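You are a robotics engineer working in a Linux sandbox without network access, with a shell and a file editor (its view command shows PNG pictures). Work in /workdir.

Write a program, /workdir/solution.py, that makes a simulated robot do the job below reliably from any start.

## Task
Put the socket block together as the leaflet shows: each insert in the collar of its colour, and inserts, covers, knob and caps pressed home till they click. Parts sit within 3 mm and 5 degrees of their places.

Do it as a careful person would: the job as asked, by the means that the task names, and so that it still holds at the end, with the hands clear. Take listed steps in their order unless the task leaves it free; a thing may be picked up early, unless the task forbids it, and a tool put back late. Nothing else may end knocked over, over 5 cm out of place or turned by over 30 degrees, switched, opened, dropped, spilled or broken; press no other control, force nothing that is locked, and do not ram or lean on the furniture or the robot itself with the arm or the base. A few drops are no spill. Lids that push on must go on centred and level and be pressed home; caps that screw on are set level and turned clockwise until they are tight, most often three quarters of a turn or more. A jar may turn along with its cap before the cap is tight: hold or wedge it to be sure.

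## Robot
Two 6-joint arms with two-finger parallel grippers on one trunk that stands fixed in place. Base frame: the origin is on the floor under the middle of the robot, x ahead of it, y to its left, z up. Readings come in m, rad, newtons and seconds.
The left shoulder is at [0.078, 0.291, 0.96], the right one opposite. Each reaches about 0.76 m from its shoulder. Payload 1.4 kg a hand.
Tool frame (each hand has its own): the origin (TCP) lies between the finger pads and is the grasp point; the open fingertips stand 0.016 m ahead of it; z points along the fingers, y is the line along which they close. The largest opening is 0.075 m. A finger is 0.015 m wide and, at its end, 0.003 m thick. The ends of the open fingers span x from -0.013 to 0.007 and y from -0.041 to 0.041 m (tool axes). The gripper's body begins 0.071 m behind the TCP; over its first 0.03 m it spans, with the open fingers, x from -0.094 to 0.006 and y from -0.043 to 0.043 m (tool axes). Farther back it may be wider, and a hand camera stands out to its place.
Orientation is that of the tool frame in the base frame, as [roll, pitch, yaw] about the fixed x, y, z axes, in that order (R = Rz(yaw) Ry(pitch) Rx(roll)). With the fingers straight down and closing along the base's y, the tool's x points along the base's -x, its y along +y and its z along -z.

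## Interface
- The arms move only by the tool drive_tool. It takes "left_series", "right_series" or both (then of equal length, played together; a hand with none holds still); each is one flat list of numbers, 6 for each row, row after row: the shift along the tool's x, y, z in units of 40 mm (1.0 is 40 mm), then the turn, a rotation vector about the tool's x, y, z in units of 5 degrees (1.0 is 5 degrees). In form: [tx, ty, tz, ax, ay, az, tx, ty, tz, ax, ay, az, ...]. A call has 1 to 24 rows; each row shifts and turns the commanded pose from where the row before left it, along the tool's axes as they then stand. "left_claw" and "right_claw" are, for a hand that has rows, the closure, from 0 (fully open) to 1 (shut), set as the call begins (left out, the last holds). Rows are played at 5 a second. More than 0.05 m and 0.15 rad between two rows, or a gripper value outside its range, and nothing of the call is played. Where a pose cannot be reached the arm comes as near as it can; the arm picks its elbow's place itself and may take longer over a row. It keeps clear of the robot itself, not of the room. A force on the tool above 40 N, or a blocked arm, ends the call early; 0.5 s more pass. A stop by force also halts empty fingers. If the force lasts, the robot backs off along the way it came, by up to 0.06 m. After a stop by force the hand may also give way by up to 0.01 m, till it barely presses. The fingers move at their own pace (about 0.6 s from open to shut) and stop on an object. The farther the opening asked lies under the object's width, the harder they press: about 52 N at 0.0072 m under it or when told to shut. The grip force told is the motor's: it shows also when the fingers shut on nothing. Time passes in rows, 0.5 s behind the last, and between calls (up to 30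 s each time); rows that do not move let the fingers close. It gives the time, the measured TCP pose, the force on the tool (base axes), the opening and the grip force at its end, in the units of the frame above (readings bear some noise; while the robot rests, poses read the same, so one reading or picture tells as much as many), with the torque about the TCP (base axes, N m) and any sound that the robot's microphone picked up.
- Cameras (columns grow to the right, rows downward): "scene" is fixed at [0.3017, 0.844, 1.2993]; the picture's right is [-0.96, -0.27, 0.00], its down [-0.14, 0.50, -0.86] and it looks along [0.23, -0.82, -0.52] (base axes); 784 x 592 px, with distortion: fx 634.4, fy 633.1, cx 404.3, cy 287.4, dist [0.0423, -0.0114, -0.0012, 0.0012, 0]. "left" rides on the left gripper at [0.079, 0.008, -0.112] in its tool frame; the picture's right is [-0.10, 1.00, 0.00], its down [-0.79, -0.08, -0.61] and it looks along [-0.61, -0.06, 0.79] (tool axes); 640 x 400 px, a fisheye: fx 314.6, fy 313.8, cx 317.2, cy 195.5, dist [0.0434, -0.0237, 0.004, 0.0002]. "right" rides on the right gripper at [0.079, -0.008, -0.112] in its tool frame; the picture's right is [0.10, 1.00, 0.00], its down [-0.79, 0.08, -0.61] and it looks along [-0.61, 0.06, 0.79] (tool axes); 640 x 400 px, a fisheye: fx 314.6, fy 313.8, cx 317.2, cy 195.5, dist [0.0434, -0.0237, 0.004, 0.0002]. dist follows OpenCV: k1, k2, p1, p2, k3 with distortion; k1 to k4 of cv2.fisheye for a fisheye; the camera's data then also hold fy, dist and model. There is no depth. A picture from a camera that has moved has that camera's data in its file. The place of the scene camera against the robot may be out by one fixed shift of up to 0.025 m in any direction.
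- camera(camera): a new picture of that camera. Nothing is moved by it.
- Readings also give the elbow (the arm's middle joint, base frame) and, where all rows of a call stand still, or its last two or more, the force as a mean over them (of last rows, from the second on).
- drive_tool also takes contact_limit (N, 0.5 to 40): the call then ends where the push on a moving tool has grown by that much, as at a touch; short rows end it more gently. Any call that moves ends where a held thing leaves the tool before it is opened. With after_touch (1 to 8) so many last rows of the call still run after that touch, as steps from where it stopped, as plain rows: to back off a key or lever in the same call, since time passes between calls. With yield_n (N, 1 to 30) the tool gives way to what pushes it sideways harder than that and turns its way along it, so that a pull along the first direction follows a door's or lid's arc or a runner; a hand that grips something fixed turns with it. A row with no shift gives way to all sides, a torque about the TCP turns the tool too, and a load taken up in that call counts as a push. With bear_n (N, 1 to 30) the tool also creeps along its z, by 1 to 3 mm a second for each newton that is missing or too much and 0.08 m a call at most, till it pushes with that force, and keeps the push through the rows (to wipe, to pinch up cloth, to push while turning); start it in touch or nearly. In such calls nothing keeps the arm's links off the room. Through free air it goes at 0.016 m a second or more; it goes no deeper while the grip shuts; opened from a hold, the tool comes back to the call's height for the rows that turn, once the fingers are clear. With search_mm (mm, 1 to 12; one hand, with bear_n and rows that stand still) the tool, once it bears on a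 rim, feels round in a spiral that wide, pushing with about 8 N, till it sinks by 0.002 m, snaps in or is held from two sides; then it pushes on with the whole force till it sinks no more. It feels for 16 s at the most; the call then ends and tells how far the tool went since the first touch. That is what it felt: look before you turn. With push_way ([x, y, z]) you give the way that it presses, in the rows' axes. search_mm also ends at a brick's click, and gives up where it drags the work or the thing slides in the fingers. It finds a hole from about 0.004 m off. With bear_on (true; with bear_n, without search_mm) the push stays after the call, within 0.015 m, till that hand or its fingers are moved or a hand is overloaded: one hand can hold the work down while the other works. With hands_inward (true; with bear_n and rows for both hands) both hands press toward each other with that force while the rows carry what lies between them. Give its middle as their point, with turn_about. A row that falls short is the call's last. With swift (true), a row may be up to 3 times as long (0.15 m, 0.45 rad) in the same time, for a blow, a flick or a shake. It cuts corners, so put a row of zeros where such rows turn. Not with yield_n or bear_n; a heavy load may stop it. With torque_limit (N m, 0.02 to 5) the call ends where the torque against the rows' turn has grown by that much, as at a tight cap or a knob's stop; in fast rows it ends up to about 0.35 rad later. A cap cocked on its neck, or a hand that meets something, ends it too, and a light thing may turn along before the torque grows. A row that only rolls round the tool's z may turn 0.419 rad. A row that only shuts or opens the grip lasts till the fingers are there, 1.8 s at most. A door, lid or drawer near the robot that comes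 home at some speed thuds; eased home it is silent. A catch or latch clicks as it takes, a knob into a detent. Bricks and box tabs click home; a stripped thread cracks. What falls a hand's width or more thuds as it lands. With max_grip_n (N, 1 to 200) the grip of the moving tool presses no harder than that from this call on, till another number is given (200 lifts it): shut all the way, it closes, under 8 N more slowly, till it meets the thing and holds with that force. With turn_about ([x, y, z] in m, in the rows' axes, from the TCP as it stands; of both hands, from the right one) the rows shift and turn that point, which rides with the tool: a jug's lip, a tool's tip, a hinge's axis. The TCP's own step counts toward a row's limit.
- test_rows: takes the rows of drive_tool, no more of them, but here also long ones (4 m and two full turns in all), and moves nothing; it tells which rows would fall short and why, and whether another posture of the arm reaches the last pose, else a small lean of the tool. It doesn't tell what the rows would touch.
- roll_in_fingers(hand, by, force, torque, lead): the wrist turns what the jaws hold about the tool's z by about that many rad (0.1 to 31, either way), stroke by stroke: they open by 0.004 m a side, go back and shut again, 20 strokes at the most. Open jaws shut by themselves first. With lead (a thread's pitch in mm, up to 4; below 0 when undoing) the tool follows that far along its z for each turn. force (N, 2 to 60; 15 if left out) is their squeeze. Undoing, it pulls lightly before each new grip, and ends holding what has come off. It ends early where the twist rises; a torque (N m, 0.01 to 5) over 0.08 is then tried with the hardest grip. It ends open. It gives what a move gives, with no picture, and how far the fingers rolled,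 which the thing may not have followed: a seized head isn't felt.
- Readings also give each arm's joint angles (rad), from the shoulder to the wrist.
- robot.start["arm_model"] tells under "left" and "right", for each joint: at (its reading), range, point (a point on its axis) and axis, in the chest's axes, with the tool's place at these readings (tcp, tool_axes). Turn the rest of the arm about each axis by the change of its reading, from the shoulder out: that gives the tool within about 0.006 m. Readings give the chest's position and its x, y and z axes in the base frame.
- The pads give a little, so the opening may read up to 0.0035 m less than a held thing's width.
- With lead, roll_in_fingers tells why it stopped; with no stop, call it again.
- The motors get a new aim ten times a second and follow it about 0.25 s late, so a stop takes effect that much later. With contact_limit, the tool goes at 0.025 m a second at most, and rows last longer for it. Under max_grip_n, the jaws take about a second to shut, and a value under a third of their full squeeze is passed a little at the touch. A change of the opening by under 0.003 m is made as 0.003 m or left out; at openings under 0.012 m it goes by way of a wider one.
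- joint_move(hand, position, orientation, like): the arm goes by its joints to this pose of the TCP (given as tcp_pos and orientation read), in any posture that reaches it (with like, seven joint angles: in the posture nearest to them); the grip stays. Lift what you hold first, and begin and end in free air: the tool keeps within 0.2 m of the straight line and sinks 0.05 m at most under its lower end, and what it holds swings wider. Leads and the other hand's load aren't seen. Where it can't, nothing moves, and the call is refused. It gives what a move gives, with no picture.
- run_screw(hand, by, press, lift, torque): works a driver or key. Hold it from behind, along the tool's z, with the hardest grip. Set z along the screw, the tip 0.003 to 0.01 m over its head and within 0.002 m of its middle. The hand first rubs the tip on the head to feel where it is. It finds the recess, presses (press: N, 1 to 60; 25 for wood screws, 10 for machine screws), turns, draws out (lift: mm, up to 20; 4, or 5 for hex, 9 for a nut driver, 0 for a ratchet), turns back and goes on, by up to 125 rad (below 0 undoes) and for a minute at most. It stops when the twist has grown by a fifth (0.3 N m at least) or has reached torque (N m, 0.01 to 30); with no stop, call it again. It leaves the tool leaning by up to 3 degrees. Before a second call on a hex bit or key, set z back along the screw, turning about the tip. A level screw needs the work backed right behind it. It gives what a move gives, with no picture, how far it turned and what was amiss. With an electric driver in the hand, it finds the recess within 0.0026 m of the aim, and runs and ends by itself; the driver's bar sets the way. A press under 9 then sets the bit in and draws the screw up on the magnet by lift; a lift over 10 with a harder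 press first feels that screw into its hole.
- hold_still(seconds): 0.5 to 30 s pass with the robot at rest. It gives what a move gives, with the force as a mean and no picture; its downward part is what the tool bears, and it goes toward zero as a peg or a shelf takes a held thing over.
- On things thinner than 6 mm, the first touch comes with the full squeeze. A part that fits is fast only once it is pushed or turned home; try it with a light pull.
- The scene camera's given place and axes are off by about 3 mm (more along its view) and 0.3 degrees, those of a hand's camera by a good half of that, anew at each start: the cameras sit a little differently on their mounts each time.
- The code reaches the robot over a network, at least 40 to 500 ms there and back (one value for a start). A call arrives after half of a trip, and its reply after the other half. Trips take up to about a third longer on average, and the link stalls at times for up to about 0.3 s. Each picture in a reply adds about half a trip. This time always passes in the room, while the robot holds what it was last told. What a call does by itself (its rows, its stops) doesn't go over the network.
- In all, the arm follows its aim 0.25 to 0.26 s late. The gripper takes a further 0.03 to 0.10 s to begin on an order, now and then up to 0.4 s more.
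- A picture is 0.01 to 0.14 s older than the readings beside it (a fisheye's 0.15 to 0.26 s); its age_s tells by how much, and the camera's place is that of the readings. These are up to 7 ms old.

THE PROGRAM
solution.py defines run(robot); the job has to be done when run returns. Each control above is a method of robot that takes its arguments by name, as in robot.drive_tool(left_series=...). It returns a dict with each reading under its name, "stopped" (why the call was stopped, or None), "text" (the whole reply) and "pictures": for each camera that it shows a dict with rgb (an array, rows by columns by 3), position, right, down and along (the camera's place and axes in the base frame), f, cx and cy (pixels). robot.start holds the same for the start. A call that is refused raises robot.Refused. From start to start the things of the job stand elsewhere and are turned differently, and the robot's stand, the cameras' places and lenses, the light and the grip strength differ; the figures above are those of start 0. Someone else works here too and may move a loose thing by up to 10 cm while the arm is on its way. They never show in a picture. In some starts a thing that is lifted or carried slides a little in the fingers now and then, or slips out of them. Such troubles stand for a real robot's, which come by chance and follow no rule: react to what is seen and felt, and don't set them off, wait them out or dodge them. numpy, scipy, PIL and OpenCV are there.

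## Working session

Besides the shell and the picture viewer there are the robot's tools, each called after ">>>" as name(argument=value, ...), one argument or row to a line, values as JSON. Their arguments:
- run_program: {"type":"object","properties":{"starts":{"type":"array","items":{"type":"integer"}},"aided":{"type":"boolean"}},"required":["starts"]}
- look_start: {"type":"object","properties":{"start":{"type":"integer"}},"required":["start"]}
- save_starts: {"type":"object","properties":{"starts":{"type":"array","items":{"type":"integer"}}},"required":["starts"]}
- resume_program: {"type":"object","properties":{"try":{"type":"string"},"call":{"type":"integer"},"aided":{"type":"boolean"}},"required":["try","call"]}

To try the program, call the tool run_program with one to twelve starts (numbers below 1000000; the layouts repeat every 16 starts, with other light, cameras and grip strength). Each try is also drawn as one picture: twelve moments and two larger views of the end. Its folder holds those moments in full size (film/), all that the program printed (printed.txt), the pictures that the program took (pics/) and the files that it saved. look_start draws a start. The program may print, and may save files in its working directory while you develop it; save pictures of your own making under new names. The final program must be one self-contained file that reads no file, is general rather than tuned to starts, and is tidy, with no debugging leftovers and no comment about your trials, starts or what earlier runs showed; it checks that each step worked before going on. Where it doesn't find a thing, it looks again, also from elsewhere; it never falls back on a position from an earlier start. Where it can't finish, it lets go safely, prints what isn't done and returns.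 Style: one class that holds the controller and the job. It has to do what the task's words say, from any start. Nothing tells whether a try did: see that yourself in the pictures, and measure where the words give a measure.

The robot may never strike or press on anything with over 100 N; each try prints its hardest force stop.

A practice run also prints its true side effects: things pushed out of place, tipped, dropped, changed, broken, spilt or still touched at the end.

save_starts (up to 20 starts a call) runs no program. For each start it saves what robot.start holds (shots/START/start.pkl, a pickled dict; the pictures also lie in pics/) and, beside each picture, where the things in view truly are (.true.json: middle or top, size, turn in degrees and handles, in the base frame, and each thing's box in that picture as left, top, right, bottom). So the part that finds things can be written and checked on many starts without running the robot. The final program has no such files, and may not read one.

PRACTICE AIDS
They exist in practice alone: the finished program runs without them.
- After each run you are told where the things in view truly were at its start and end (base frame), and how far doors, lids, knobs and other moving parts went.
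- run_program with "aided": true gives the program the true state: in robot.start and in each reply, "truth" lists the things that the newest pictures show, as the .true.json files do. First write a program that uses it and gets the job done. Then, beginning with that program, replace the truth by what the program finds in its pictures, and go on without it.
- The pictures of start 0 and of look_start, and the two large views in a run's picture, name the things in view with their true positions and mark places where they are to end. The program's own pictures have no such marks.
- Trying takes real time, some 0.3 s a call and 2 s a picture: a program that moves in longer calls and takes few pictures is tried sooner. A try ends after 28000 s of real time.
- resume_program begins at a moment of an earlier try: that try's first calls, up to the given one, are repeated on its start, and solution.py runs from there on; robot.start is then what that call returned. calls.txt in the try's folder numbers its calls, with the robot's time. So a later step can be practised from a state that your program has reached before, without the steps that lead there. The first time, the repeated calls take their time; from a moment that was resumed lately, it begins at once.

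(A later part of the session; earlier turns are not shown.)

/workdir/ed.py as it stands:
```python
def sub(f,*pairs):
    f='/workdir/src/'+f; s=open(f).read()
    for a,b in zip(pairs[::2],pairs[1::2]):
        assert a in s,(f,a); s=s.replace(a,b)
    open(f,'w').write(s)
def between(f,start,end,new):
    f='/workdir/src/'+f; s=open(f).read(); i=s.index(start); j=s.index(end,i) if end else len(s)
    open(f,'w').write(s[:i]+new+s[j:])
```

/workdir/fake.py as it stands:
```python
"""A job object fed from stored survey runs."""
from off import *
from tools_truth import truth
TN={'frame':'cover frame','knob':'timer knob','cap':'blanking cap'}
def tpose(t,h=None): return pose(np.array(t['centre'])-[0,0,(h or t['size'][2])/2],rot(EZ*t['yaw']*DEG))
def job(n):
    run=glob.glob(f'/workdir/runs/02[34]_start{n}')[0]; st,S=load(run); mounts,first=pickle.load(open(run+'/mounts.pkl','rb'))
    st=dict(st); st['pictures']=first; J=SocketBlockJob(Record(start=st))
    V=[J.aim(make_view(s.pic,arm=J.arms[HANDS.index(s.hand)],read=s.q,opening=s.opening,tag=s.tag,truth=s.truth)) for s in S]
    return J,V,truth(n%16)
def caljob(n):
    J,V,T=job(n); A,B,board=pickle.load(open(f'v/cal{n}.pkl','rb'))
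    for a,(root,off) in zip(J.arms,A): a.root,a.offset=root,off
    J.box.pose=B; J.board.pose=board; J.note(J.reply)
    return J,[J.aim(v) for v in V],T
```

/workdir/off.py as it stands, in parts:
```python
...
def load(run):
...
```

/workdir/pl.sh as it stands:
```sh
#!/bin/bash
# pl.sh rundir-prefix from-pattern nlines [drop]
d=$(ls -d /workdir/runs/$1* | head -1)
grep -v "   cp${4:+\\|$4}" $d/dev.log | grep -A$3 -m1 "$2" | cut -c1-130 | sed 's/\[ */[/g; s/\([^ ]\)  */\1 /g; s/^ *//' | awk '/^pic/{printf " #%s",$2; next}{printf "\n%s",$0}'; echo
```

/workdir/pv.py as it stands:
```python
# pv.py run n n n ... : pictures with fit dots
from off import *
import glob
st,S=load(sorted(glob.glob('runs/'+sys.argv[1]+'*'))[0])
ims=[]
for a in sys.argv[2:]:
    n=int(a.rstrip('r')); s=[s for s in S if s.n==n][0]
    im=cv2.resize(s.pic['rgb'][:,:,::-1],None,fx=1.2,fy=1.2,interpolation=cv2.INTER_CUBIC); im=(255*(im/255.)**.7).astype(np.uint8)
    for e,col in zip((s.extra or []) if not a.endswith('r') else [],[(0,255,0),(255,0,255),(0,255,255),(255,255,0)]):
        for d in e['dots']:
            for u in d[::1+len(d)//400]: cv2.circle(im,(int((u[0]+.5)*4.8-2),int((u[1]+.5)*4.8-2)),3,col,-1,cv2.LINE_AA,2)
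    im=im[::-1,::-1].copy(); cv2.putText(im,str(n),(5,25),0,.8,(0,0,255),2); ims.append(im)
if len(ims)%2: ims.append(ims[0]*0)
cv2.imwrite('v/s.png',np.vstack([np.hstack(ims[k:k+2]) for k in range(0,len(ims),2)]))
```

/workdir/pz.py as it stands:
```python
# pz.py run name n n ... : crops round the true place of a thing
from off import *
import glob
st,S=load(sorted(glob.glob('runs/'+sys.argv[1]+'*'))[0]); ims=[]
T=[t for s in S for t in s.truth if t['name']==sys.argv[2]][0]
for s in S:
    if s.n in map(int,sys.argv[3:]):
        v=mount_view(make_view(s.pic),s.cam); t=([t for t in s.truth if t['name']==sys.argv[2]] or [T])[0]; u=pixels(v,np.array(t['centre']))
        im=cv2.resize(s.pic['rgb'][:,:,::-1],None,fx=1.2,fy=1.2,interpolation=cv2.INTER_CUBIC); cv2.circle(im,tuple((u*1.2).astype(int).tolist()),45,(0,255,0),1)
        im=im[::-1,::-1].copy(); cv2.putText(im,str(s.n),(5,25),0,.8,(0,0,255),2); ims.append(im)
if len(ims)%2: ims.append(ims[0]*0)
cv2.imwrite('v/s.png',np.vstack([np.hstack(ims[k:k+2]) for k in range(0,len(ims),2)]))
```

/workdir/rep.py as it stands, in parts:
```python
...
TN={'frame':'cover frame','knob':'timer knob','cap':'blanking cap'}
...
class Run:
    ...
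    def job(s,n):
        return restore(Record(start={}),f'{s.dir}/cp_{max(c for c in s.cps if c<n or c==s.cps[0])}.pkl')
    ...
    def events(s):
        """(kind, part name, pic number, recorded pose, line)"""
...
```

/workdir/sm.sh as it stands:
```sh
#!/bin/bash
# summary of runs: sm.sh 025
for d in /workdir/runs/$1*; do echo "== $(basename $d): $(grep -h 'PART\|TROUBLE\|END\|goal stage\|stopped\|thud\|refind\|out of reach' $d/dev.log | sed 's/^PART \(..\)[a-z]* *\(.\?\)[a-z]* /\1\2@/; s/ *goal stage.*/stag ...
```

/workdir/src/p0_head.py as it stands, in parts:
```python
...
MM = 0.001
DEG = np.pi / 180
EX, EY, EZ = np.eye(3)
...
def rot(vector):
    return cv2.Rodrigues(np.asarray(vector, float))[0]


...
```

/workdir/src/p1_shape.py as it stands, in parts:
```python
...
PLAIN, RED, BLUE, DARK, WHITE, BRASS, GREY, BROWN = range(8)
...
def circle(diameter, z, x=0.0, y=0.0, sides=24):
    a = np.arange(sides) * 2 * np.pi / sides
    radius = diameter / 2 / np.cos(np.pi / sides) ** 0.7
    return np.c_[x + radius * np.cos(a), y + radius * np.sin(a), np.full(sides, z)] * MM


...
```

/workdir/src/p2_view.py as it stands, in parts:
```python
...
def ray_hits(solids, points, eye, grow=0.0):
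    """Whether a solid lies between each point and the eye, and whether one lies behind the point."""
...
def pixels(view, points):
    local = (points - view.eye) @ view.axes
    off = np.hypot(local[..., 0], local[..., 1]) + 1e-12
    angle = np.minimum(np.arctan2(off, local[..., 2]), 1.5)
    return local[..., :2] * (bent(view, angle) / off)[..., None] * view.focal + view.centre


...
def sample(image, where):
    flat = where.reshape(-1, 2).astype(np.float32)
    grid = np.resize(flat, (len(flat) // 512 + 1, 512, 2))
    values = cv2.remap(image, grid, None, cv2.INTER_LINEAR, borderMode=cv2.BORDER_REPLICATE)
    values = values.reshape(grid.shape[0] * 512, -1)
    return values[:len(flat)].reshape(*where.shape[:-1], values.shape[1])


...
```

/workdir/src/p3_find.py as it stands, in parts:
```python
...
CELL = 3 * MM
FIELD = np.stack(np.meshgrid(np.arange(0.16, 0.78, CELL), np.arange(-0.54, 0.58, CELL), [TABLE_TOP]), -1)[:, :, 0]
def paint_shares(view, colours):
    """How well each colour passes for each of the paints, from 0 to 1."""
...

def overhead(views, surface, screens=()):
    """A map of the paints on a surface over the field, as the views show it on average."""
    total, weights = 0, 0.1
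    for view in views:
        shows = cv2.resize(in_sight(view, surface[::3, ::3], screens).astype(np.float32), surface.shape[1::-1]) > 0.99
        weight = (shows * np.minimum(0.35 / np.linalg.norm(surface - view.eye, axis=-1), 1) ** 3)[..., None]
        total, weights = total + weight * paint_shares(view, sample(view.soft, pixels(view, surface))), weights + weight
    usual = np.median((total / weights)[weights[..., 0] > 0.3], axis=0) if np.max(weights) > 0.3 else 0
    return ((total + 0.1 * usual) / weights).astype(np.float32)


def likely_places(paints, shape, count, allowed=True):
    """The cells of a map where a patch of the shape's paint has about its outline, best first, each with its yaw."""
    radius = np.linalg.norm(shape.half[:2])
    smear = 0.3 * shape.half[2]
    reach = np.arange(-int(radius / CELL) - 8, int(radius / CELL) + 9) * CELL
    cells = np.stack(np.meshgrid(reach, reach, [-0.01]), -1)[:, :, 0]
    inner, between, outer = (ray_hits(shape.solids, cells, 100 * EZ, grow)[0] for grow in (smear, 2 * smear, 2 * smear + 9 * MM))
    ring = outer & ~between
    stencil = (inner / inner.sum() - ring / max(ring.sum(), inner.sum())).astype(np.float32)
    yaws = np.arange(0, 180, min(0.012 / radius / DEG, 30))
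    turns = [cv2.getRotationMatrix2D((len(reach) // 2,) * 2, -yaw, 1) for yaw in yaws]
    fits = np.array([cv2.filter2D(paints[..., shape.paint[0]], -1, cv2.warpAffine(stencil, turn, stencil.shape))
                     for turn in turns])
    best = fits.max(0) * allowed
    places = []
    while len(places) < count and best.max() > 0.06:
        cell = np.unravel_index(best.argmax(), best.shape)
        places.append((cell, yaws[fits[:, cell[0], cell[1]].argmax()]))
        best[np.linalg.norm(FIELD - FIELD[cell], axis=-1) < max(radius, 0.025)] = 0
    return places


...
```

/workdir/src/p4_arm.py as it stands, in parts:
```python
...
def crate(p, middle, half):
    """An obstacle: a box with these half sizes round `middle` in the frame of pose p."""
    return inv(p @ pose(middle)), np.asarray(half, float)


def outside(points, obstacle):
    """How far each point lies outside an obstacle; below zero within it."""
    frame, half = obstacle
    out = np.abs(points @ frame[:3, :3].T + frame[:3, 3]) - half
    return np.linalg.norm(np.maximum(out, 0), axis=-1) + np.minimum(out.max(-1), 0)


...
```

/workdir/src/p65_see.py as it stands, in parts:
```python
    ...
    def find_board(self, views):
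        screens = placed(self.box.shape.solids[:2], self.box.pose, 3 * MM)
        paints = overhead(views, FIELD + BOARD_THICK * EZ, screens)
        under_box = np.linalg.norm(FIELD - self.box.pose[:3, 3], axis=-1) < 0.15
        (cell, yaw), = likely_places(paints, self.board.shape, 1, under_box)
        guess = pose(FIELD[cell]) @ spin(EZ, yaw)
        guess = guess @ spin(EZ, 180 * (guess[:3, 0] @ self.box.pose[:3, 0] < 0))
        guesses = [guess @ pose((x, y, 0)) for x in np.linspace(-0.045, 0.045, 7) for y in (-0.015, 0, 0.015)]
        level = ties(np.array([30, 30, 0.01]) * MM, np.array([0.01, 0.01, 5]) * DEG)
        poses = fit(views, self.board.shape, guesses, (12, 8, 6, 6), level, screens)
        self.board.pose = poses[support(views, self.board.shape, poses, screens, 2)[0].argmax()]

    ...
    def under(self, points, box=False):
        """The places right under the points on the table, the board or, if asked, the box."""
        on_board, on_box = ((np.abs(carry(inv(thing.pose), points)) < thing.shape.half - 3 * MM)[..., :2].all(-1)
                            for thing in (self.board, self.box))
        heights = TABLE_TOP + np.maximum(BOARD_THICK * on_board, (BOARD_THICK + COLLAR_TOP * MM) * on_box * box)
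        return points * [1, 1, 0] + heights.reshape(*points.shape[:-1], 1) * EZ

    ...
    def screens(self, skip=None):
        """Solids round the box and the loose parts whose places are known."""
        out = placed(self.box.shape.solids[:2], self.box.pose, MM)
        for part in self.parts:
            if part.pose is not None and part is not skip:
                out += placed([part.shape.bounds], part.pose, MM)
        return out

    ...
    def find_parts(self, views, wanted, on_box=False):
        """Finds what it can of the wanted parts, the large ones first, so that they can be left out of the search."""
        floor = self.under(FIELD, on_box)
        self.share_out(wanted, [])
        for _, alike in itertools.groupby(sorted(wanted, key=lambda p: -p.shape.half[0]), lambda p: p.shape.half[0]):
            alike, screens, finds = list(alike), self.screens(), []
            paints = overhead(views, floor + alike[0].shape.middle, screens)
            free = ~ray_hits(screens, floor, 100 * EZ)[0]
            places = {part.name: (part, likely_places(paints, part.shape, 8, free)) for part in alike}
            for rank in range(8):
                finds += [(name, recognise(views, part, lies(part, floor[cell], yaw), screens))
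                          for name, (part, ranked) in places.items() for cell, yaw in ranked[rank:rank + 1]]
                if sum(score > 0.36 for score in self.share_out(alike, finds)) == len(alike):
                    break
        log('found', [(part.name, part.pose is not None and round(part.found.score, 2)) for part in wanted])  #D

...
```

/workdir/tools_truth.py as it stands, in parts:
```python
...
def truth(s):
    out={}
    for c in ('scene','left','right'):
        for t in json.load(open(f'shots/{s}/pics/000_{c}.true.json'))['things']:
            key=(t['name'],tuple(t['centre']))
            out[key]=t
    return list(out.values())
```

```bash
cd /workdir && ./sm.sh 033; ls runs | tail -15
```

```text
== 033_start32: soi@28 swi@72 tii@109 stage fr@164 soc@188 swc@224 tic@261 stage MEND timer cover 6 1 kn@326 ca@362 ca@420 stage 461 ['left hand out of reach, approached as far as the arm can: row 3  !it has shifted in the fingers 464 stage END [] 505 975.8  
== 033_start34: soi@28 swi@63 tii@100 stage fr@155 soc@182 swc@219 tic@257 !it would not go in 293 stage kn@338 ca@372 ca@404 stage END [] 459 935.2  
== 033_start37: soi@28 swi@65 tii@102 fr@142 soc@166 swc@202 tic@238 kn@274 ca@306 ca@338 stage END [] 390 854.8  
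== 033_start41: soi@28 swi@65 tii@102 fr@144 soc@168 swc@205 tic@242 kn@282 ca@314 ca@346 stage END [] 397 772.9  
== 033_start42: soi@28 swi@129 tii@166 fr@205 soc@230 swc@266 tic@302 !it would not go in 337 stage kn@381 ca@413 ca@447 !it does not sit in its place 474 !no grip takes it to its place 509 !no grip takes it to its place 511 !the fingers do not get round it 525 !it was not where it had been 531 !it was not where it had been 536 stage MEND cap 9 1 600 ['stopped in row 8 (left hand): the arm was blocked (hand on somet MEND cap 9 1 615 ['stopped in row 9 (right hand): the arm was blocked (hand on some MEND knob 9 1 628 ['stopped in row 10 (right hand): the arm was blocked (hand on som MEND timer cover 9 1 642 ['stopped in row 9 (right hand): the arm was blocked (hand on some MEND switch cover 9 1 657 ['stopped in row 8 (left hand): the arm was blocked (hand on somet MEND socket cover 9 1 671 ['stopped in row 9 (left hand): the arm was blocked (hand on somet END [] 675 1501.9  
== 033_start44: soi@28 swi@64 tii@101 fr@145 soc@170 stage swc@226 tic@264 kn@303 ca@337 ca@369 END [] 403 791.9  
== 033_start45: soi@28 swi@64 tii@101 fr@137 soc@170 !it was not where it had been 175 !the fingers do not get round it 196 swc@237 tic@274 !it would not go in 309 kn@335 ca@367 !it has shifted in the fingers 387 stage ca@430 stage !it does not sit in its place 475 stage MEND cap 9 1 574 ['stopped in row 7 (right hand): the arm was blocked (hand on some MEND cap 9 1 590 ['stopped in row 9 (left hand): the arm was blocked (hand on somet MEND knob 9 1 605 ['stopped in row 8 (right hand): the arm was blocked (hand on some MEND timer cover 9 1 619 ['stopped in row 8 (right hand): the arm was blocked (hand on some MEND switch cover 9 1 632 ['stopped in row 10 (right hand): the arm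 was blocked (hand on som MEND socket cover 9 1 646 ['stopped in row 9 (right hand): the arm was blocked (hand on some END [] 650 1359.7  
== 033_start47: soi@28 stage swi@84 tii@121 fr@157 soc@181 !it was not where it had been 274 END ['socket cover', 'switch cover', 'timer cover', 'knob', 'cap', 'ca  Stopped, as it is nowhere to be seen. Not put on: socket cover, switch cover, timer cover, knob, cap, cap
030_start3
030_start4
031_start4
032_start1
032_start11
032_start3
032_start4
033_start32
033_start34
033_start37
033_start41
033_start42
033_start44
033_start45
033_start47
```

```bash
cd /workdir && ./pl.sh 033_start47 "PART socket cover" 60 'land\|truth' | cut -c1-150; python3 pz.py 033_start47 "socket cover" 9 11 13 15
```

```text
PART socket cover 181
found [('socket cover', np.float64(0.52)), ('switch cover', np.float64(0.58)), ('timer cover', np.float64(0.55)), ('knob', np.floa #208
inspect 0.08 [8.8 3.1 9.8] tilt 99
found [('socket cover', False), ('switch cover', np.float64(0.57)), ('timer cover', np.float64(0.53)), ('knob', np.float64(0.6)), 
found [('socket cover', False)] #236
inspect -0.01 [2.4 8.8 -21.1] tilt 172
found [('socket cover', False), ('switch cover', np.float64(0.61)), ('timer cover', np.float64(0.58)), ('knob', np.float64(0.61)),
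found [('socket cover', False)] #264
inspect 0.09 [7.3 16.1 -19.7] tilt 84
found [('socket cover', np.float64(0.27))] #272
inspect 0.27 [12.1 -17.1 3.7] tilt 89
plan socket cover 0.94 1.12 2.01 0
arm right width 0.056 lean 34 fitting True
see part 0.31 [-0.8 -6.7 -7.2] 3.7
see part 0.37 [9.1 -15.8 5.6] 3.7 #274
TROUBLE it was not where it had been 274 #276
inspect 0.09 [-11.6 3.1 8.0] tilt 86
found [('socket cover', np.float64(0.44))] #282
inspect -0.05 [-7.8 22.7 3.9] tilt 63
found [('socket cover', False), ('switch cover', np.float64(0.58)), ('timer cover', np.float64(0.54)), ('knob', np.float64(0.63)),
found [('socket cover', False)] #310
inspect -0.05 [6.9 -3.7 7.3] tilt 95
found [('socket cover', False), ('switch cover', np.float64(0.57)), ('timer cover', np.float64(0.51)), ('knob', np.float64(0.63)),
found [('socket cover', False)] #338
inspect -0.13 [19.1 -5.6 8.8] tilt 85
found [('socket cover', False)]
found [('socket cover', np.float64(0.37))] #345
inspect 0.16 [1.1 0.1 -1.2] tilt 146
found [('socket cover', False), ('switch cover', np.float64(0.59)), ('timer cover', np.float64(0.59)), ('knob', np.float64(0.59)),
found [('socket cover', False)] #373
inspect 0.21 [4.2 6.9 2.0] tilt 4
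found [('socket cover', False), ('switch cover', np.float64(0.58)), ('timer cover', np.float64(0.55)), ('knob', np.float64(0.64)),
found [('socket cover', False)]
END ['socket cover', 'switch cover', 'timer cover', 'knob', 'cap', 'cap'] 399 881.2
```

View /workdir/v/s.png

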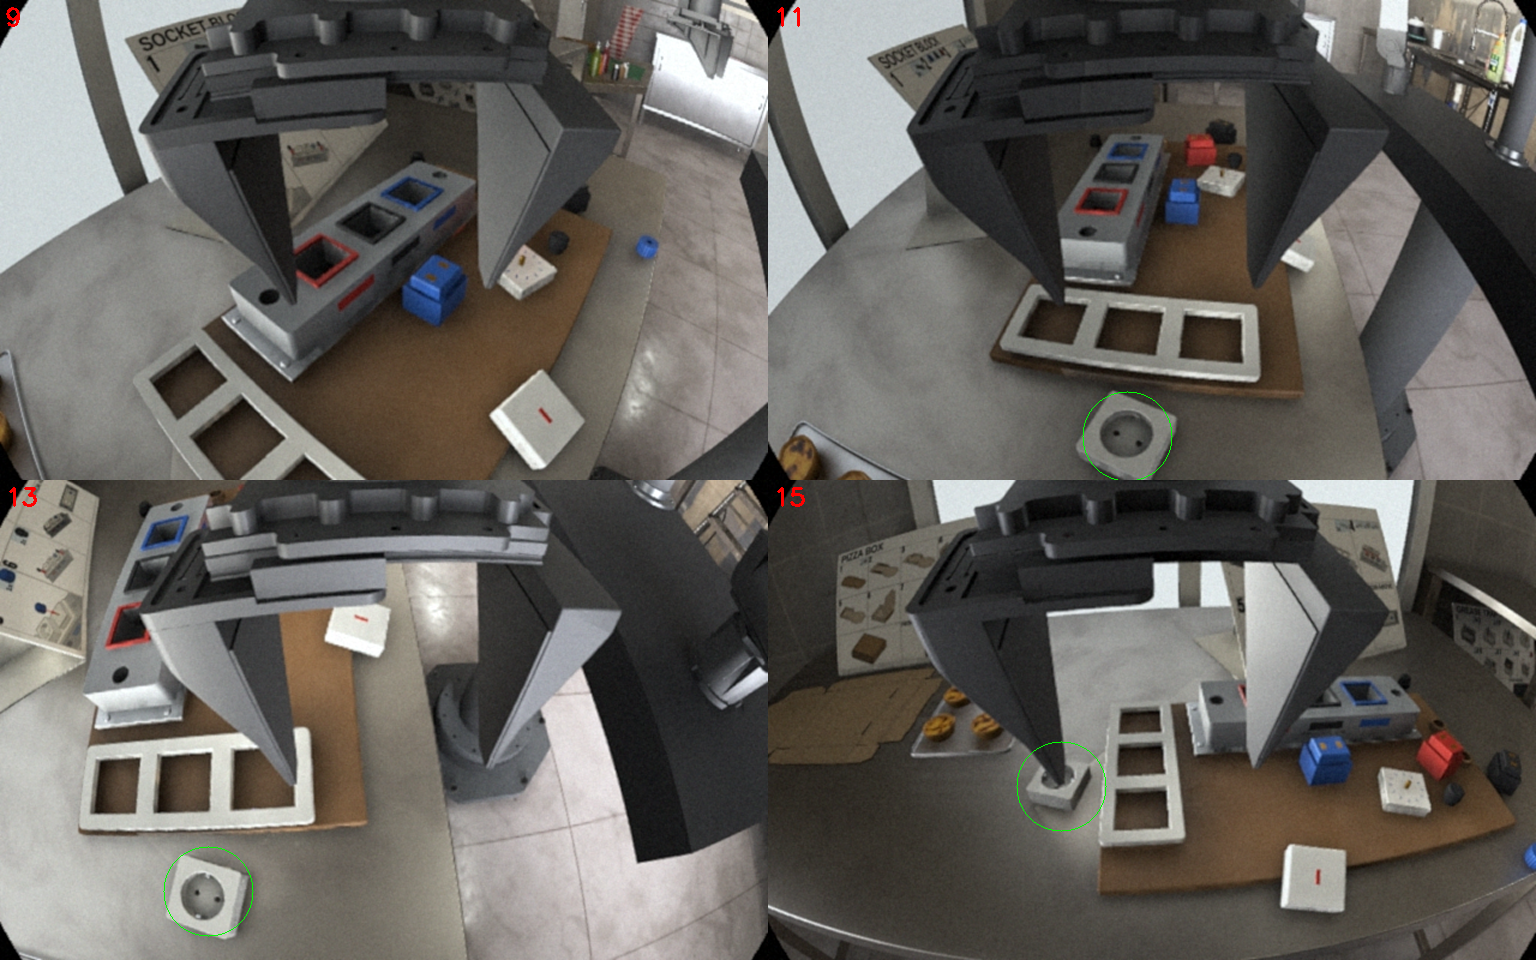

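```bash
cd /workdir && python3 pv.py 033_start47 208 272 282 345; grep -n "found" runs/033_start47/dev.log | head -1 | sed 's/np.float64//g'
```

```text
2:found [('socket insert', (0.47)), ('switch insert', (0.56)), ('timer insert', (0.71)), ('frame', (0.56)), ('socket cover', False), ('switch cover', (0.59)), ('timer cover', (0.53)), ('knob', (0.6)), ('cap', (0.46)), ('cap', (0.36))]
```

View /workdir/v/s.png

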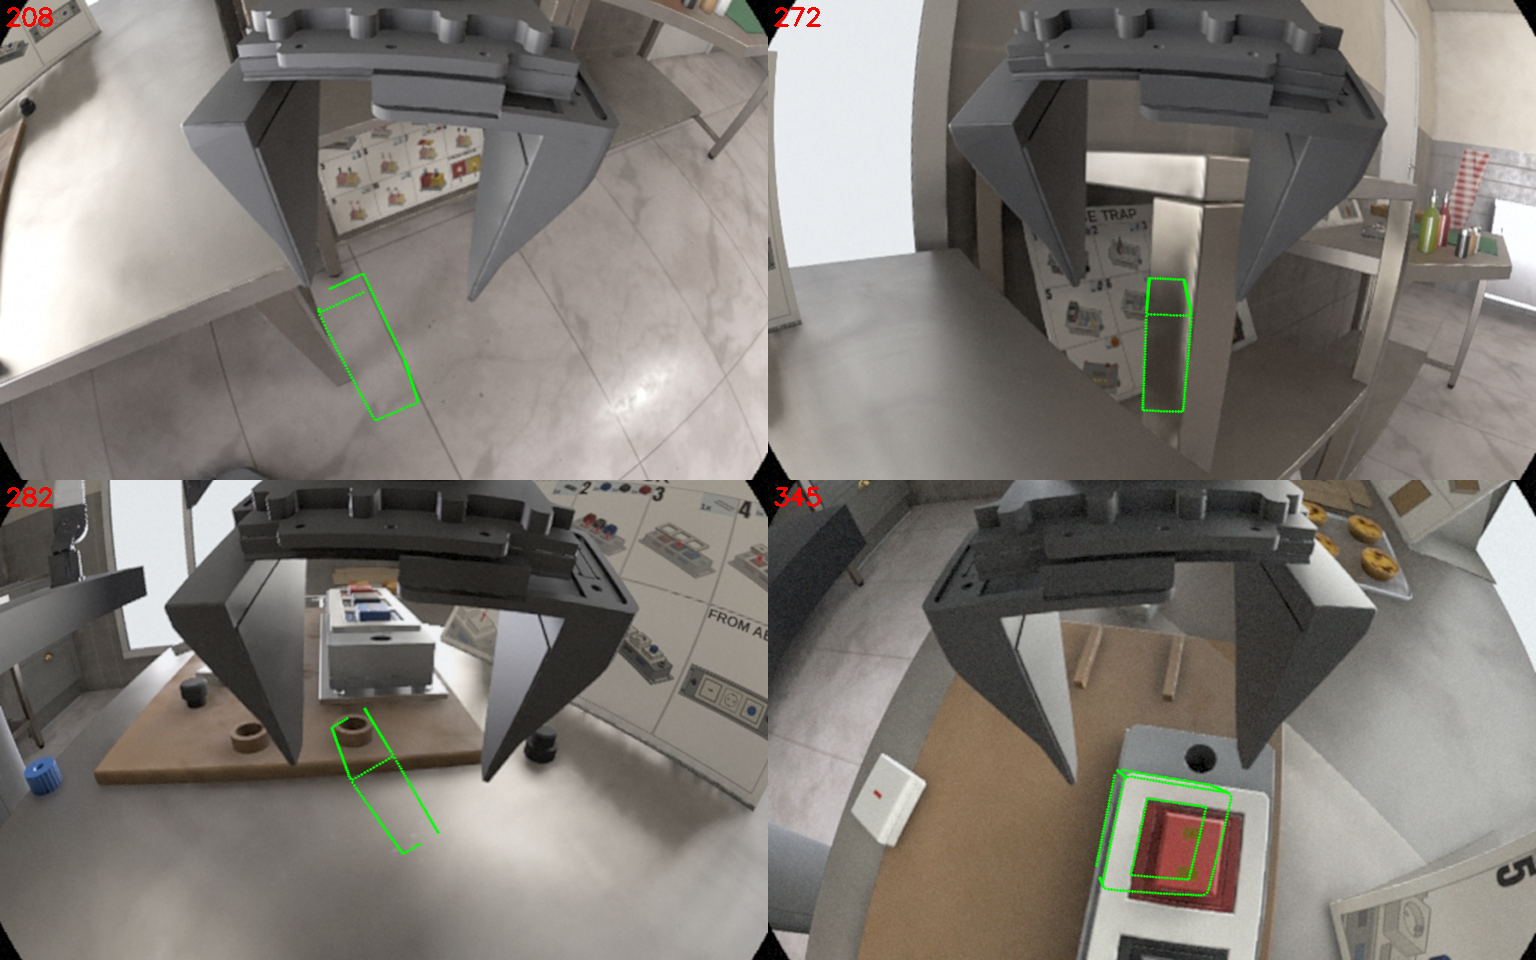

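```bash
cd /workdir && cat tools_truth.py; python3 - <<'E'
from tools_truth import truth
import numpy as np, collections
D=collections.defaultdict(list)
for n in range(16):
    for t in truth(n): D[t['name']].append(t)
for k,v in D.items():
    c=np.array([t['centre'] for t in v]); print(k,len(v),c.min(0).round(2),c.max(0).round(2),[t.get('tilt') for t in v] if len(v)>=12 else '')
E
```

```text
import json,glob
def truth(s):
    out={}
    for c in ('scene','left','right'):
        for t in json.load(open(f'shots/{s}/pics/000_{c}.true.json'))['things']:
            key=(t['name'],tuple(t['centre']))
            out[key]=t
    return list(out.values())
wall box 16 [ 0.48 -0.08  0.78] [0.64 0.13 0.78] [0, 0, 0, 6, 0, 0, 0, 0, 0, 0, 0, 6, 0, 0, 0, 0]
cover frame 16 [0.42 0.18 0.76] [0.56 0.36 0.76] [0, 0, 0, 0, 0, 0, 0, 0, 0, 0, 0, 0, 0, 0, 0, 0]
switch insert 16 [ 0.37 -0.1   0.76] [0.52 0.4  0.77] [0, 0, 0, 0, 0, 0, 0, 0, 0, 0, 0, 0, 0, 0, 0, 0]
socket insert 16 [ 0.31 -0.33  0.76] [0.6  0.13 0.77] [0, 90, 0, 90, 90, 0, 0, 19, 24, 0, 0, 0, 0, 0, 0, 0]
timer insert 16 [ 0.26 -0.32  0.76] [0.54 0.3  0.77] [15, 0, 0, 0, 26, 0, 0, 0, 0, 0, 0, 0, 0, 27, 0, 0]
switch cover 16 [ 0.28 -0.14  0.76] [0.45 0.18 0.76] [0, 0, 0, 0, 0, 13, 0, 0, 0, 0, 0, 17, 0, 0, 0, 17]
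socket cover 16 [0.25 0.06 0.75] [0.51 0.41 0.76] [0, 0, 20, 0, 0, 0, 0, 15, 0, 0, 0, 0, 16, 0, 0, 0]
timer cover 16 [ 0.26 -0.34  0.75] [0.55 0.02 0.76] [0, 11, 0, 0, 16, 17, 0, 0, 13, 0, 0, 0, 15, 0, 0, 0]
timer knob 16 [ 0.28 -0.31  0.75] [0.6  0.01 0.76] [0, 0, 0, 0, 0, 0, 34, 0, 0, 0, 0, 0, 0, 0, 0, 180]
blanking cap 32 [ 0.23 -0.34  0.75] [0.69 0.13 0.76] [0, 0, 0, 0, 0, 180, 0, 0, 180, 0, 0, 0, 0, 0, 0, 0, 0, 0, 0, 0, 0, 0, 0, 0, 0, 0, 90, 0, 0, 0, 0, 180]
brown parts board 16 [ 0.4  -0.02  0.75] [0.54 0.16 0.75] [0, 0, 0, 0, 0, 0, 0, 0, 0, 0, 0, 0, 0, 0, 0, 0]
tart 2 [0.52 0.48 0.75] [0.57 0.53 0.75] 
```

```bash
cd /workdir && python3 - <<'E'
from tools_truth import truth
from off import *
out=[]
for n in range(16):
    T=truth(n); b=[t for t in T if 'board' in t['name']][0]; R=rot(EZ*b['yaw']*DEG)
    row=[]
    for t in T:
        if t['name'] in('tart','wall box') or t is b: continue
        l=R.T@(np.array(t['centre'])-b['centre']); half=np.array(b['size'][:2])/2
        d=np.linalg.norm(np.maximum(np.abs(l[:2])-half,0)); row.append(round(d*1000))
    print(n,np.round(b['centre'][:2],2),b['yaw'],b['size'],sorted(row)[::-1][:4])
from rep import *
R=Run('033_start47')
for k,p,n,P,l in R.events():
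    if k=='inspect' and p=='socket cover': print(n,P[:3,3],l)
E
```

```text
0 [0.52 0.16] -98.0 [0.5, 0.28, 0.023] [104, 73, 24, 0]
1 [0.54 0.07] -89.0 [0.5, 0.28, 0.023] [52, 41, 28, 0]
2 [0.47 0.  ] -91.0 [0.5, 0.28, 0.023] [50, 40, 33, 4]
3 [0.5  0.04] -83.0 [0.5, 0.28, 0.023] [128, 46, 0, 0]
4 [0.41 0.11] -90.0 [0.5, 0.28, 0.023] [47, 45, 36, 26]
5 [0.44 0.14] -84.0 [0.5, 0.28, 0.023] [86, 58, 18, 5]
6 [0.46 0.02] -85.0 [0.5, 0.28, 0.023] [108, 97, 11, 0]
7 [0.45 0.06] -94.0 [0.5, 0.28, 0.023] [29, 19, 10, 0]
8 [ 0.5  -0.02] -86.0 [0.5, 0.28, 0.023] [51, 35, 17, 0]
9 [0.51 0.13] -91.0 [0.5, 0.28, 0.023] [117, 110, 108, 18]
10 [0.5  0.04] -83.0 [0.5, 0.28, 0.023] [100, 0, 0, 0]
11 [0.47 0.02] -90.0 [0.5, 0.28, 0.023] [58, 58, 55, 13]
12 [ 0.4  -0.02] -90.0 [0.5, 0.28, 0.023] [55, 13, 12, 0]
13 [ 0.45 -0.01] -91.0 [0.5, 0.28, 0.023] [84, 42, 15, 0]
14 [0.49 0.15] -97.0 [0.5, 0.28, 0.023] [16, 0, 0, 0]
15 [0.51 0.11] -90.0 [0.5, 0.28, 0.023] [52, 51, 36, 33]
208 [ 0.22 -0.47  0.78] inspect 0.08 [8.8 3.1 9.8] tilt 99
236 [ 0.21 -0.45  0.76] inspect -0.01 [  2.4   8.8 -21.1] tilt 172
264 [ 0.2  -0.45  0.75] inspect 0.09 [  7.3  16.1 -19.7] tilt 84
272 [ 0.62 -0.45  0.78] inspect 0.27 [ 12.1 -17.1   3.7] tilt 89
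276 [ 0.61 -0.45  0.79] inspect 0.09 [-11.6   3.1   8.0] tilt 86
282 [ 0.55 -0.18  0.76] inspect -0.05 [-7.8 22.7  3.9] tilt 63
310 [ 0.59 -0.2   0.77] inspect -0.05 [ 6.9 -3.7  7.3] tilt 95
338 [ 0.58 -0.21  0.77] inspect -0.13 [19.1 -5.6  8.8] tilt 85
345 [0.57 0.17 0.82] inspect 0.16 [ 1.1  0.1 -1.2] tilt 146
373 [0.57 0.18 0.8 ] inspect 0.21 [4.2 6.9 2.0] tilt 4
```

```bash
cd /workdir && cat core.py; rm -rf /tmp/src_bak4; cp -r src /tmp/src_bak4; cat > /tmp/e.py <<'E'
from ed import *
sub('p3_find.py',
'''def overhead(views, surface, screens=()):
    """A map of the paints on a surface over the field, as the views show it on average."""
    total, weights = 0, 0.1
    for view in views:
''','''def edginess(view):
    """A picture of how near each pixel is to an edge, from 0 to 1."""
    light = view.soft.mean(-1)
    slope = np.hypot(*np.gradient(light)) / (0.4 * view.grain + 0.015 * light)
    return cv2.GaussianBlur(slope ** 2 / (slope ** 2 + 1), (0, 0), 2)


def overhead(views, surface, screens=()):
    """A map of the paints on a surface over the field, as the views show it on average; for no paint, of its edges."""
    total, weights = 0, 0.1
    for view in views:
        where = pixels(view, surface)
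        shares = paint_shares(view, sample(view.soft, where))
        shares[..., PLAIN] = sample(edginess(view), where)[..., 0]
''',
'total + weight * paint_shares(view, sample(view.soft, pixels(view, surface))), weights + weight','total + weight * shares, weights + weight',
'def likely_places(paints, shape, count, allowed=True):\n    """The cells of a map where a patch of the shape\'s paint has about its outline,',
'def likely_places(shares, shape, count, allowed=True):\n    """The cells of a map where a patch has about the shape\'s outline,',
'cv2.filter2D(paints[..., shape.paint[0]], -1,','cv2.filter2D(shares, -1,')
sub('p65_see.py','likely_places(paints, self.board.shape','likely_places(paints[..., BROWN], self.board.shape',
'likely_places(paints, part.shape','likely_places(paints[..., part.shape.paint[0]], part.shape')
E
PYTHONPATH=. python3 /tmp/e.py; cat > t41.py <<'E'
from rep import *
from tools_truth import truth
SURV=[5,7,9,11,13,15,18,20,22,24,26,28]
ims=[]
for name in sys.argv[1:]:
    R=Run(name); J=R.job(28); V=[R.view(J,n) for n in sorted(R.S) if n<=28]
    part=J.parts[4]; floor=J.under(FIELD); 
    for p in J.parts[4:7]: p.pose=None
    scr=J.screens(); P=overhead(V,floor+part.shape.middle,scr); free=~ray_hits(scr,floor,100*EZ)[0]
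    for ch in (WHITE,PLAIN):
        im=cv2.cvtColor((np.clip(P[...,ch],0,1)*255).astype(np.uint8),cv2.COLOR_GRAY2BGR); im=cv2.resize(im,None,fx=1.8,fy=1.8)
        for k,(cell,yaw) in enumerate(likely_places(P[...,ch],part.shape,8,free)): cv2.putText(im,str(k),(int(cell[1]*1.8)-4,int(cell[0]*1.8)+4),0,.5,(0,0,255),2)
        for t in truth(int(name.split('start')[1])%16):
            if 'cover' in t['name'] and 'frame' not in t['name']: cv2.circle(im,(int((t['centre'][0]-.16)/CELL*1.8),int((t['centre'][1]+.54)/CELL*1.8)),22,(0,255,0),1)
        ims.append(im)
cv2.imwrite('v/s.png',np.hstack(ims))
E
python3 t41.py 033_start47 033_start41
```

```text
import glob,os
def log(*a): pass
def show(*a): pass
def verify(*a): pass
exec(''.join(open(f).read() for f in sorted(glob.glob('/workdir/src/p[0-9]*.py'))))
```

View /workdir/v/s.png

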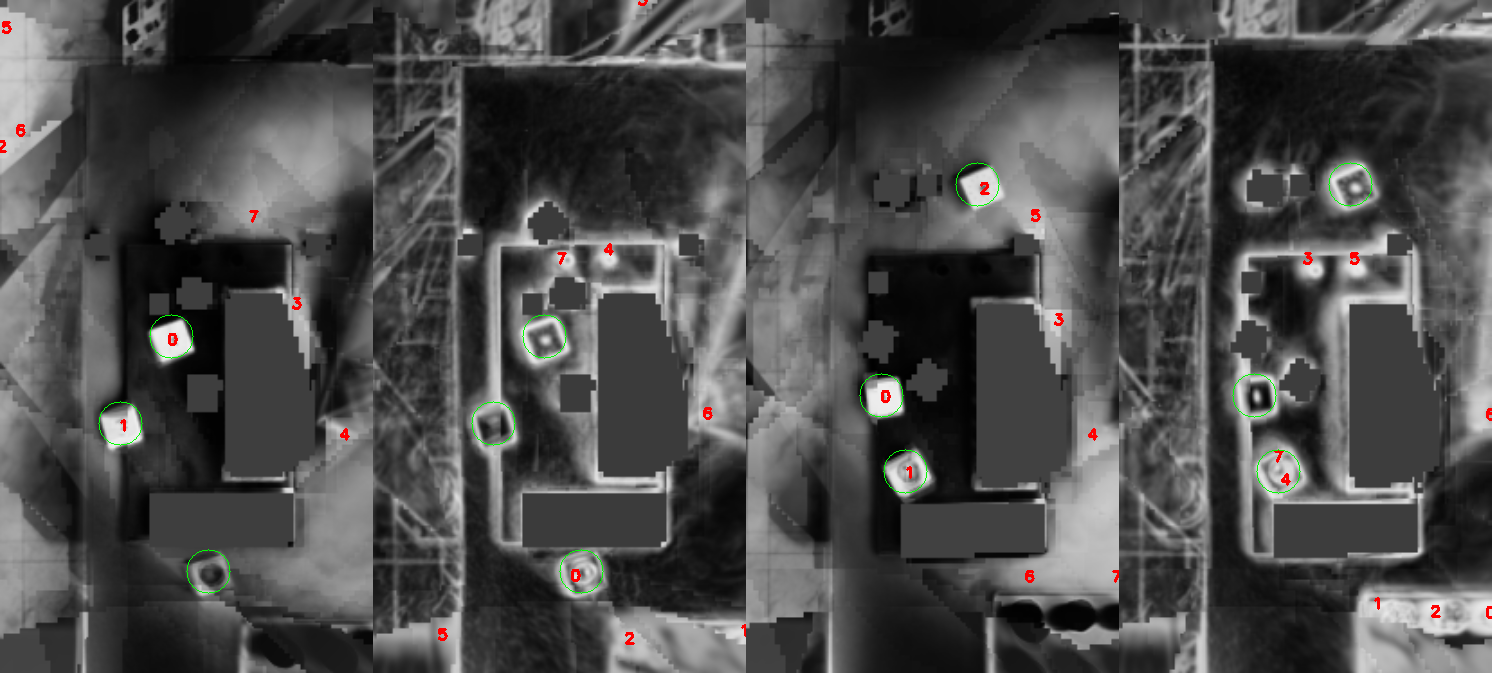

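```bash
cd /workdir && cat > /tmp/e.py <<'E'
from ed import *
between('p3_find.py','def likely_places','    yaws = np.arange','''def likely_places(paints, paint, shape, count, allowed=1.0):
    """The cells of a map where a patch of paint, or a loop of edges, has about the shape's outline; best first, each
    with its yaw."""
    radius = np.linalg.norm(shape.half[:2])
    smear = 0.3 * shape.half[2] + CELL * (paint == PLAIN)
    reach = np.arange(-int(radius / CELL) - 10, int(radius / CELL) + 11) * CELL
    cells = np.stack(np.meshgrid(reach, reach, [-0.01]), -1)[:, :, 0]
    core, inner, between, outer = (ray_hits(shape.solids, cells, 100 * EZ, grow)[0]
                                   for grow in (-smear, smear, 2 * smear, 2 * smear + 9 * MM))
    inner, ring = inner & ~(core & (paint == PLAIN)), outer & ~between
    stencil = (inner / inner.sum() - ring / max(ring.sum(), inner.sum())).astype(np.float32)
''')
sub('p3_find.py','cv2.filter2D(shares, -1,','cv2.filter2D(paints[..., paint], -1,')
sub('p65_see.py','likely_places(paints[..., BROWN], self.board.shape','likely_places(paints, BROWN, self.board.shape',
'likely_places(paints[..., part.shape.paint[0]], part.shape','likely_places(paints, part.shape.paint[0], part.shape')
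E
PYTHONPATH=. python3 /tmp/e.py; cat > t42.py <<'E'
# rank of the true place in paint and edge maps, with larger parts screened
from rep import *
import fake
from tools_truth import truth
def survey(name):
    if name.isdigit():
        J,V,T=fake.caljob(int(name)); V=[v for v in V if v.tag=='survey']
        for p,P in zip(J.parts,pickle.load(open(f'v/parts{name}.pkl','rb'))): p.pose=P
        return J,V,T
    R=Run(name); J=R.job(28); return J,[R.view(J,n) for n in sorted(R.S) if n<=28],truth(int(name.split('start')[1])%16)
if __name__=='__main__':
  for name in sys.argv[1:]:
    J,V,T=survey(name); floor=J.under(FIELD); o=[]
    d=outside(floor,crate(J.board.pose,J.board.shape.middle,J.board.shape.half)); near=1/(1+(np.maximum(d,0)/0.17)**4)
    for k,part in enumerate(J.parts[:9]):
        if k==3: continue
        ts=[t for t in T if t['name']==TN.get(part.name,part.name)]
        keep=[p.pose for p in J.parts]
        for p in J.parts:
            if p.name==part.name: p.pose=None
        scr=J.screens(); P=overhead(V,floor+part.shape.middle,scr); free=~ray_hits(scr,floor,100*EZ)[0]
        for p,q in zip(J.parts,keep): p.pose=q
        for t in ts:
            r=[]
            for ch in (part.shape.paint[0],PLAIN):
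                L=[np.linalg.norm(FIELD[c][:2]-t['centre'][:2]) for c,y in likely_places(P,ch,part.shape,16,free*near)]
                r.append(next((str(i) for i,x in enumerate(L) if x<.022),'X'))
            o.append('/'.join(r))
    print(name[-7:],*o,flush=True)
E
cat > par3.sh <<'E'
#!/bin/bash
# all surveys
export OMP_NUM_THREADS=1 OPENBLAS_NUM_THREADS=1
L=($(seq 16 31) $(cd runs; ls -d 03[2-9]_start* 04*_start* 2>/dev/null | while read d; do [ -f $d/cp_28.pkl ] && echo $d; done)); [ -n "$2" ] && L=(${L[@]:$2})
A=(); B=(); for i in ${!L[@]}; do if ((i%2)); then B+=(${L[$i]}); else A+=(${L[$i]}); fi; done
(python3 $1 ${A[@]} > /tmp/a.txt 2>&1 & python3 $1 ${B[@]} > /tmp/b.txt 2>&1; wait); cat /tmp/a.txt /tmp/b.txt
E
chmod +x par3.sh; time ./par3.sh t42.py
```

```text
16 0/1 0/5 0/5 0/0 0/X 0/X 0/7 0/0 1/1
18 0/0 0/4 0/0 0/0 0/X 0/0 0/0 1/X 0/0
20 0/0 0/0 0/X 0/0 0/2 0/0 0/7 0/4 1/1
22 0/X 0/X 0/2 0/0 0/13 0/2 0/8 0/15 1/0
24 0/X 0/X 0/2 0/0 0/3 0/0 0/X 1/13 0/1
26 0/4 0/5 0/2 0/0 0/X 0/1 0/1 1/7 0/5
28 0/0 0/1 0/13 0/0 0/X 0/0 0/4 0/0 1/3
30 0/13 0/6 0/X 0/0 0/13 0/4 0/7 1/6 0/0
_start1 0/X 0/3 0/6 0/0 0/X 0/0 0/0 1/9 0/10
_start3 0/11 0/2 0/10 0/0 0/15 0/6 0/3 0/0 1/1
start32 0/0 0/3 0/3 0/0 0/6 0/3 0/11 0/0 1/2
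start37 0/15 0/5 0/7 0/0 0/11 0/2 0/6 1/5 0/0
start42 0/10 0/5 0/0 0/0 0/X 0/1 0/1 1/4 0/8
start45 0/X 0/3 0/1 0/0 0/6 0/9 0/11 0/0 1/1
17 0/X 0/3 0/1 0/0 0/X 0/0 0/1 1/7 0/X
19 0/X 0/3 0/11 0/1 0/13 2/5 0/5 0/0 1/1
21 0/12 0/7 0/10 0/0 0/X 0/1 0/3 1/5 0/0
23 0/11 0/2 0/X 0/0 0/X 0/0 0/X 1/13 0/0
25 0/0 0/3 0/1 0/0 0/X 0/7 0/11 0/2 1/5
27 0/X 0/10 0/8 0/1 0/9 0/1 0/1 1/0 0/1
29 0/X 0/2 0/0 0/0 0/6 0/6 0/X 2/0 1/1
31 0/1 0/2 0/4 0/0 0/13 0/0 0/3 1/8 0/0
start11 0/X 0/6 0/8 0/0 0/10 0/0 0/1 1/0 0/1
_start4 0/0 0/0 0/X 0/0 0/0 0/0 0/7 1/6 0/1
start34 0/0 0/2 0/0 0/0 0/X 0/0 0/0 1/X 0/0
start41 0/1 0/3 0/1 0/0 0/X 0/5 0/11 0/3 1/4
start44 0/0 0/2 0/X 0/0 0/X 0/0 0/2 0/0 1/3
start47 0/2 0/X 0/2 11/0 0/12 0/1 0/0 1/13 0/3
real	2m56.550s
user	5m8.026s
sys	0m4.119s
```

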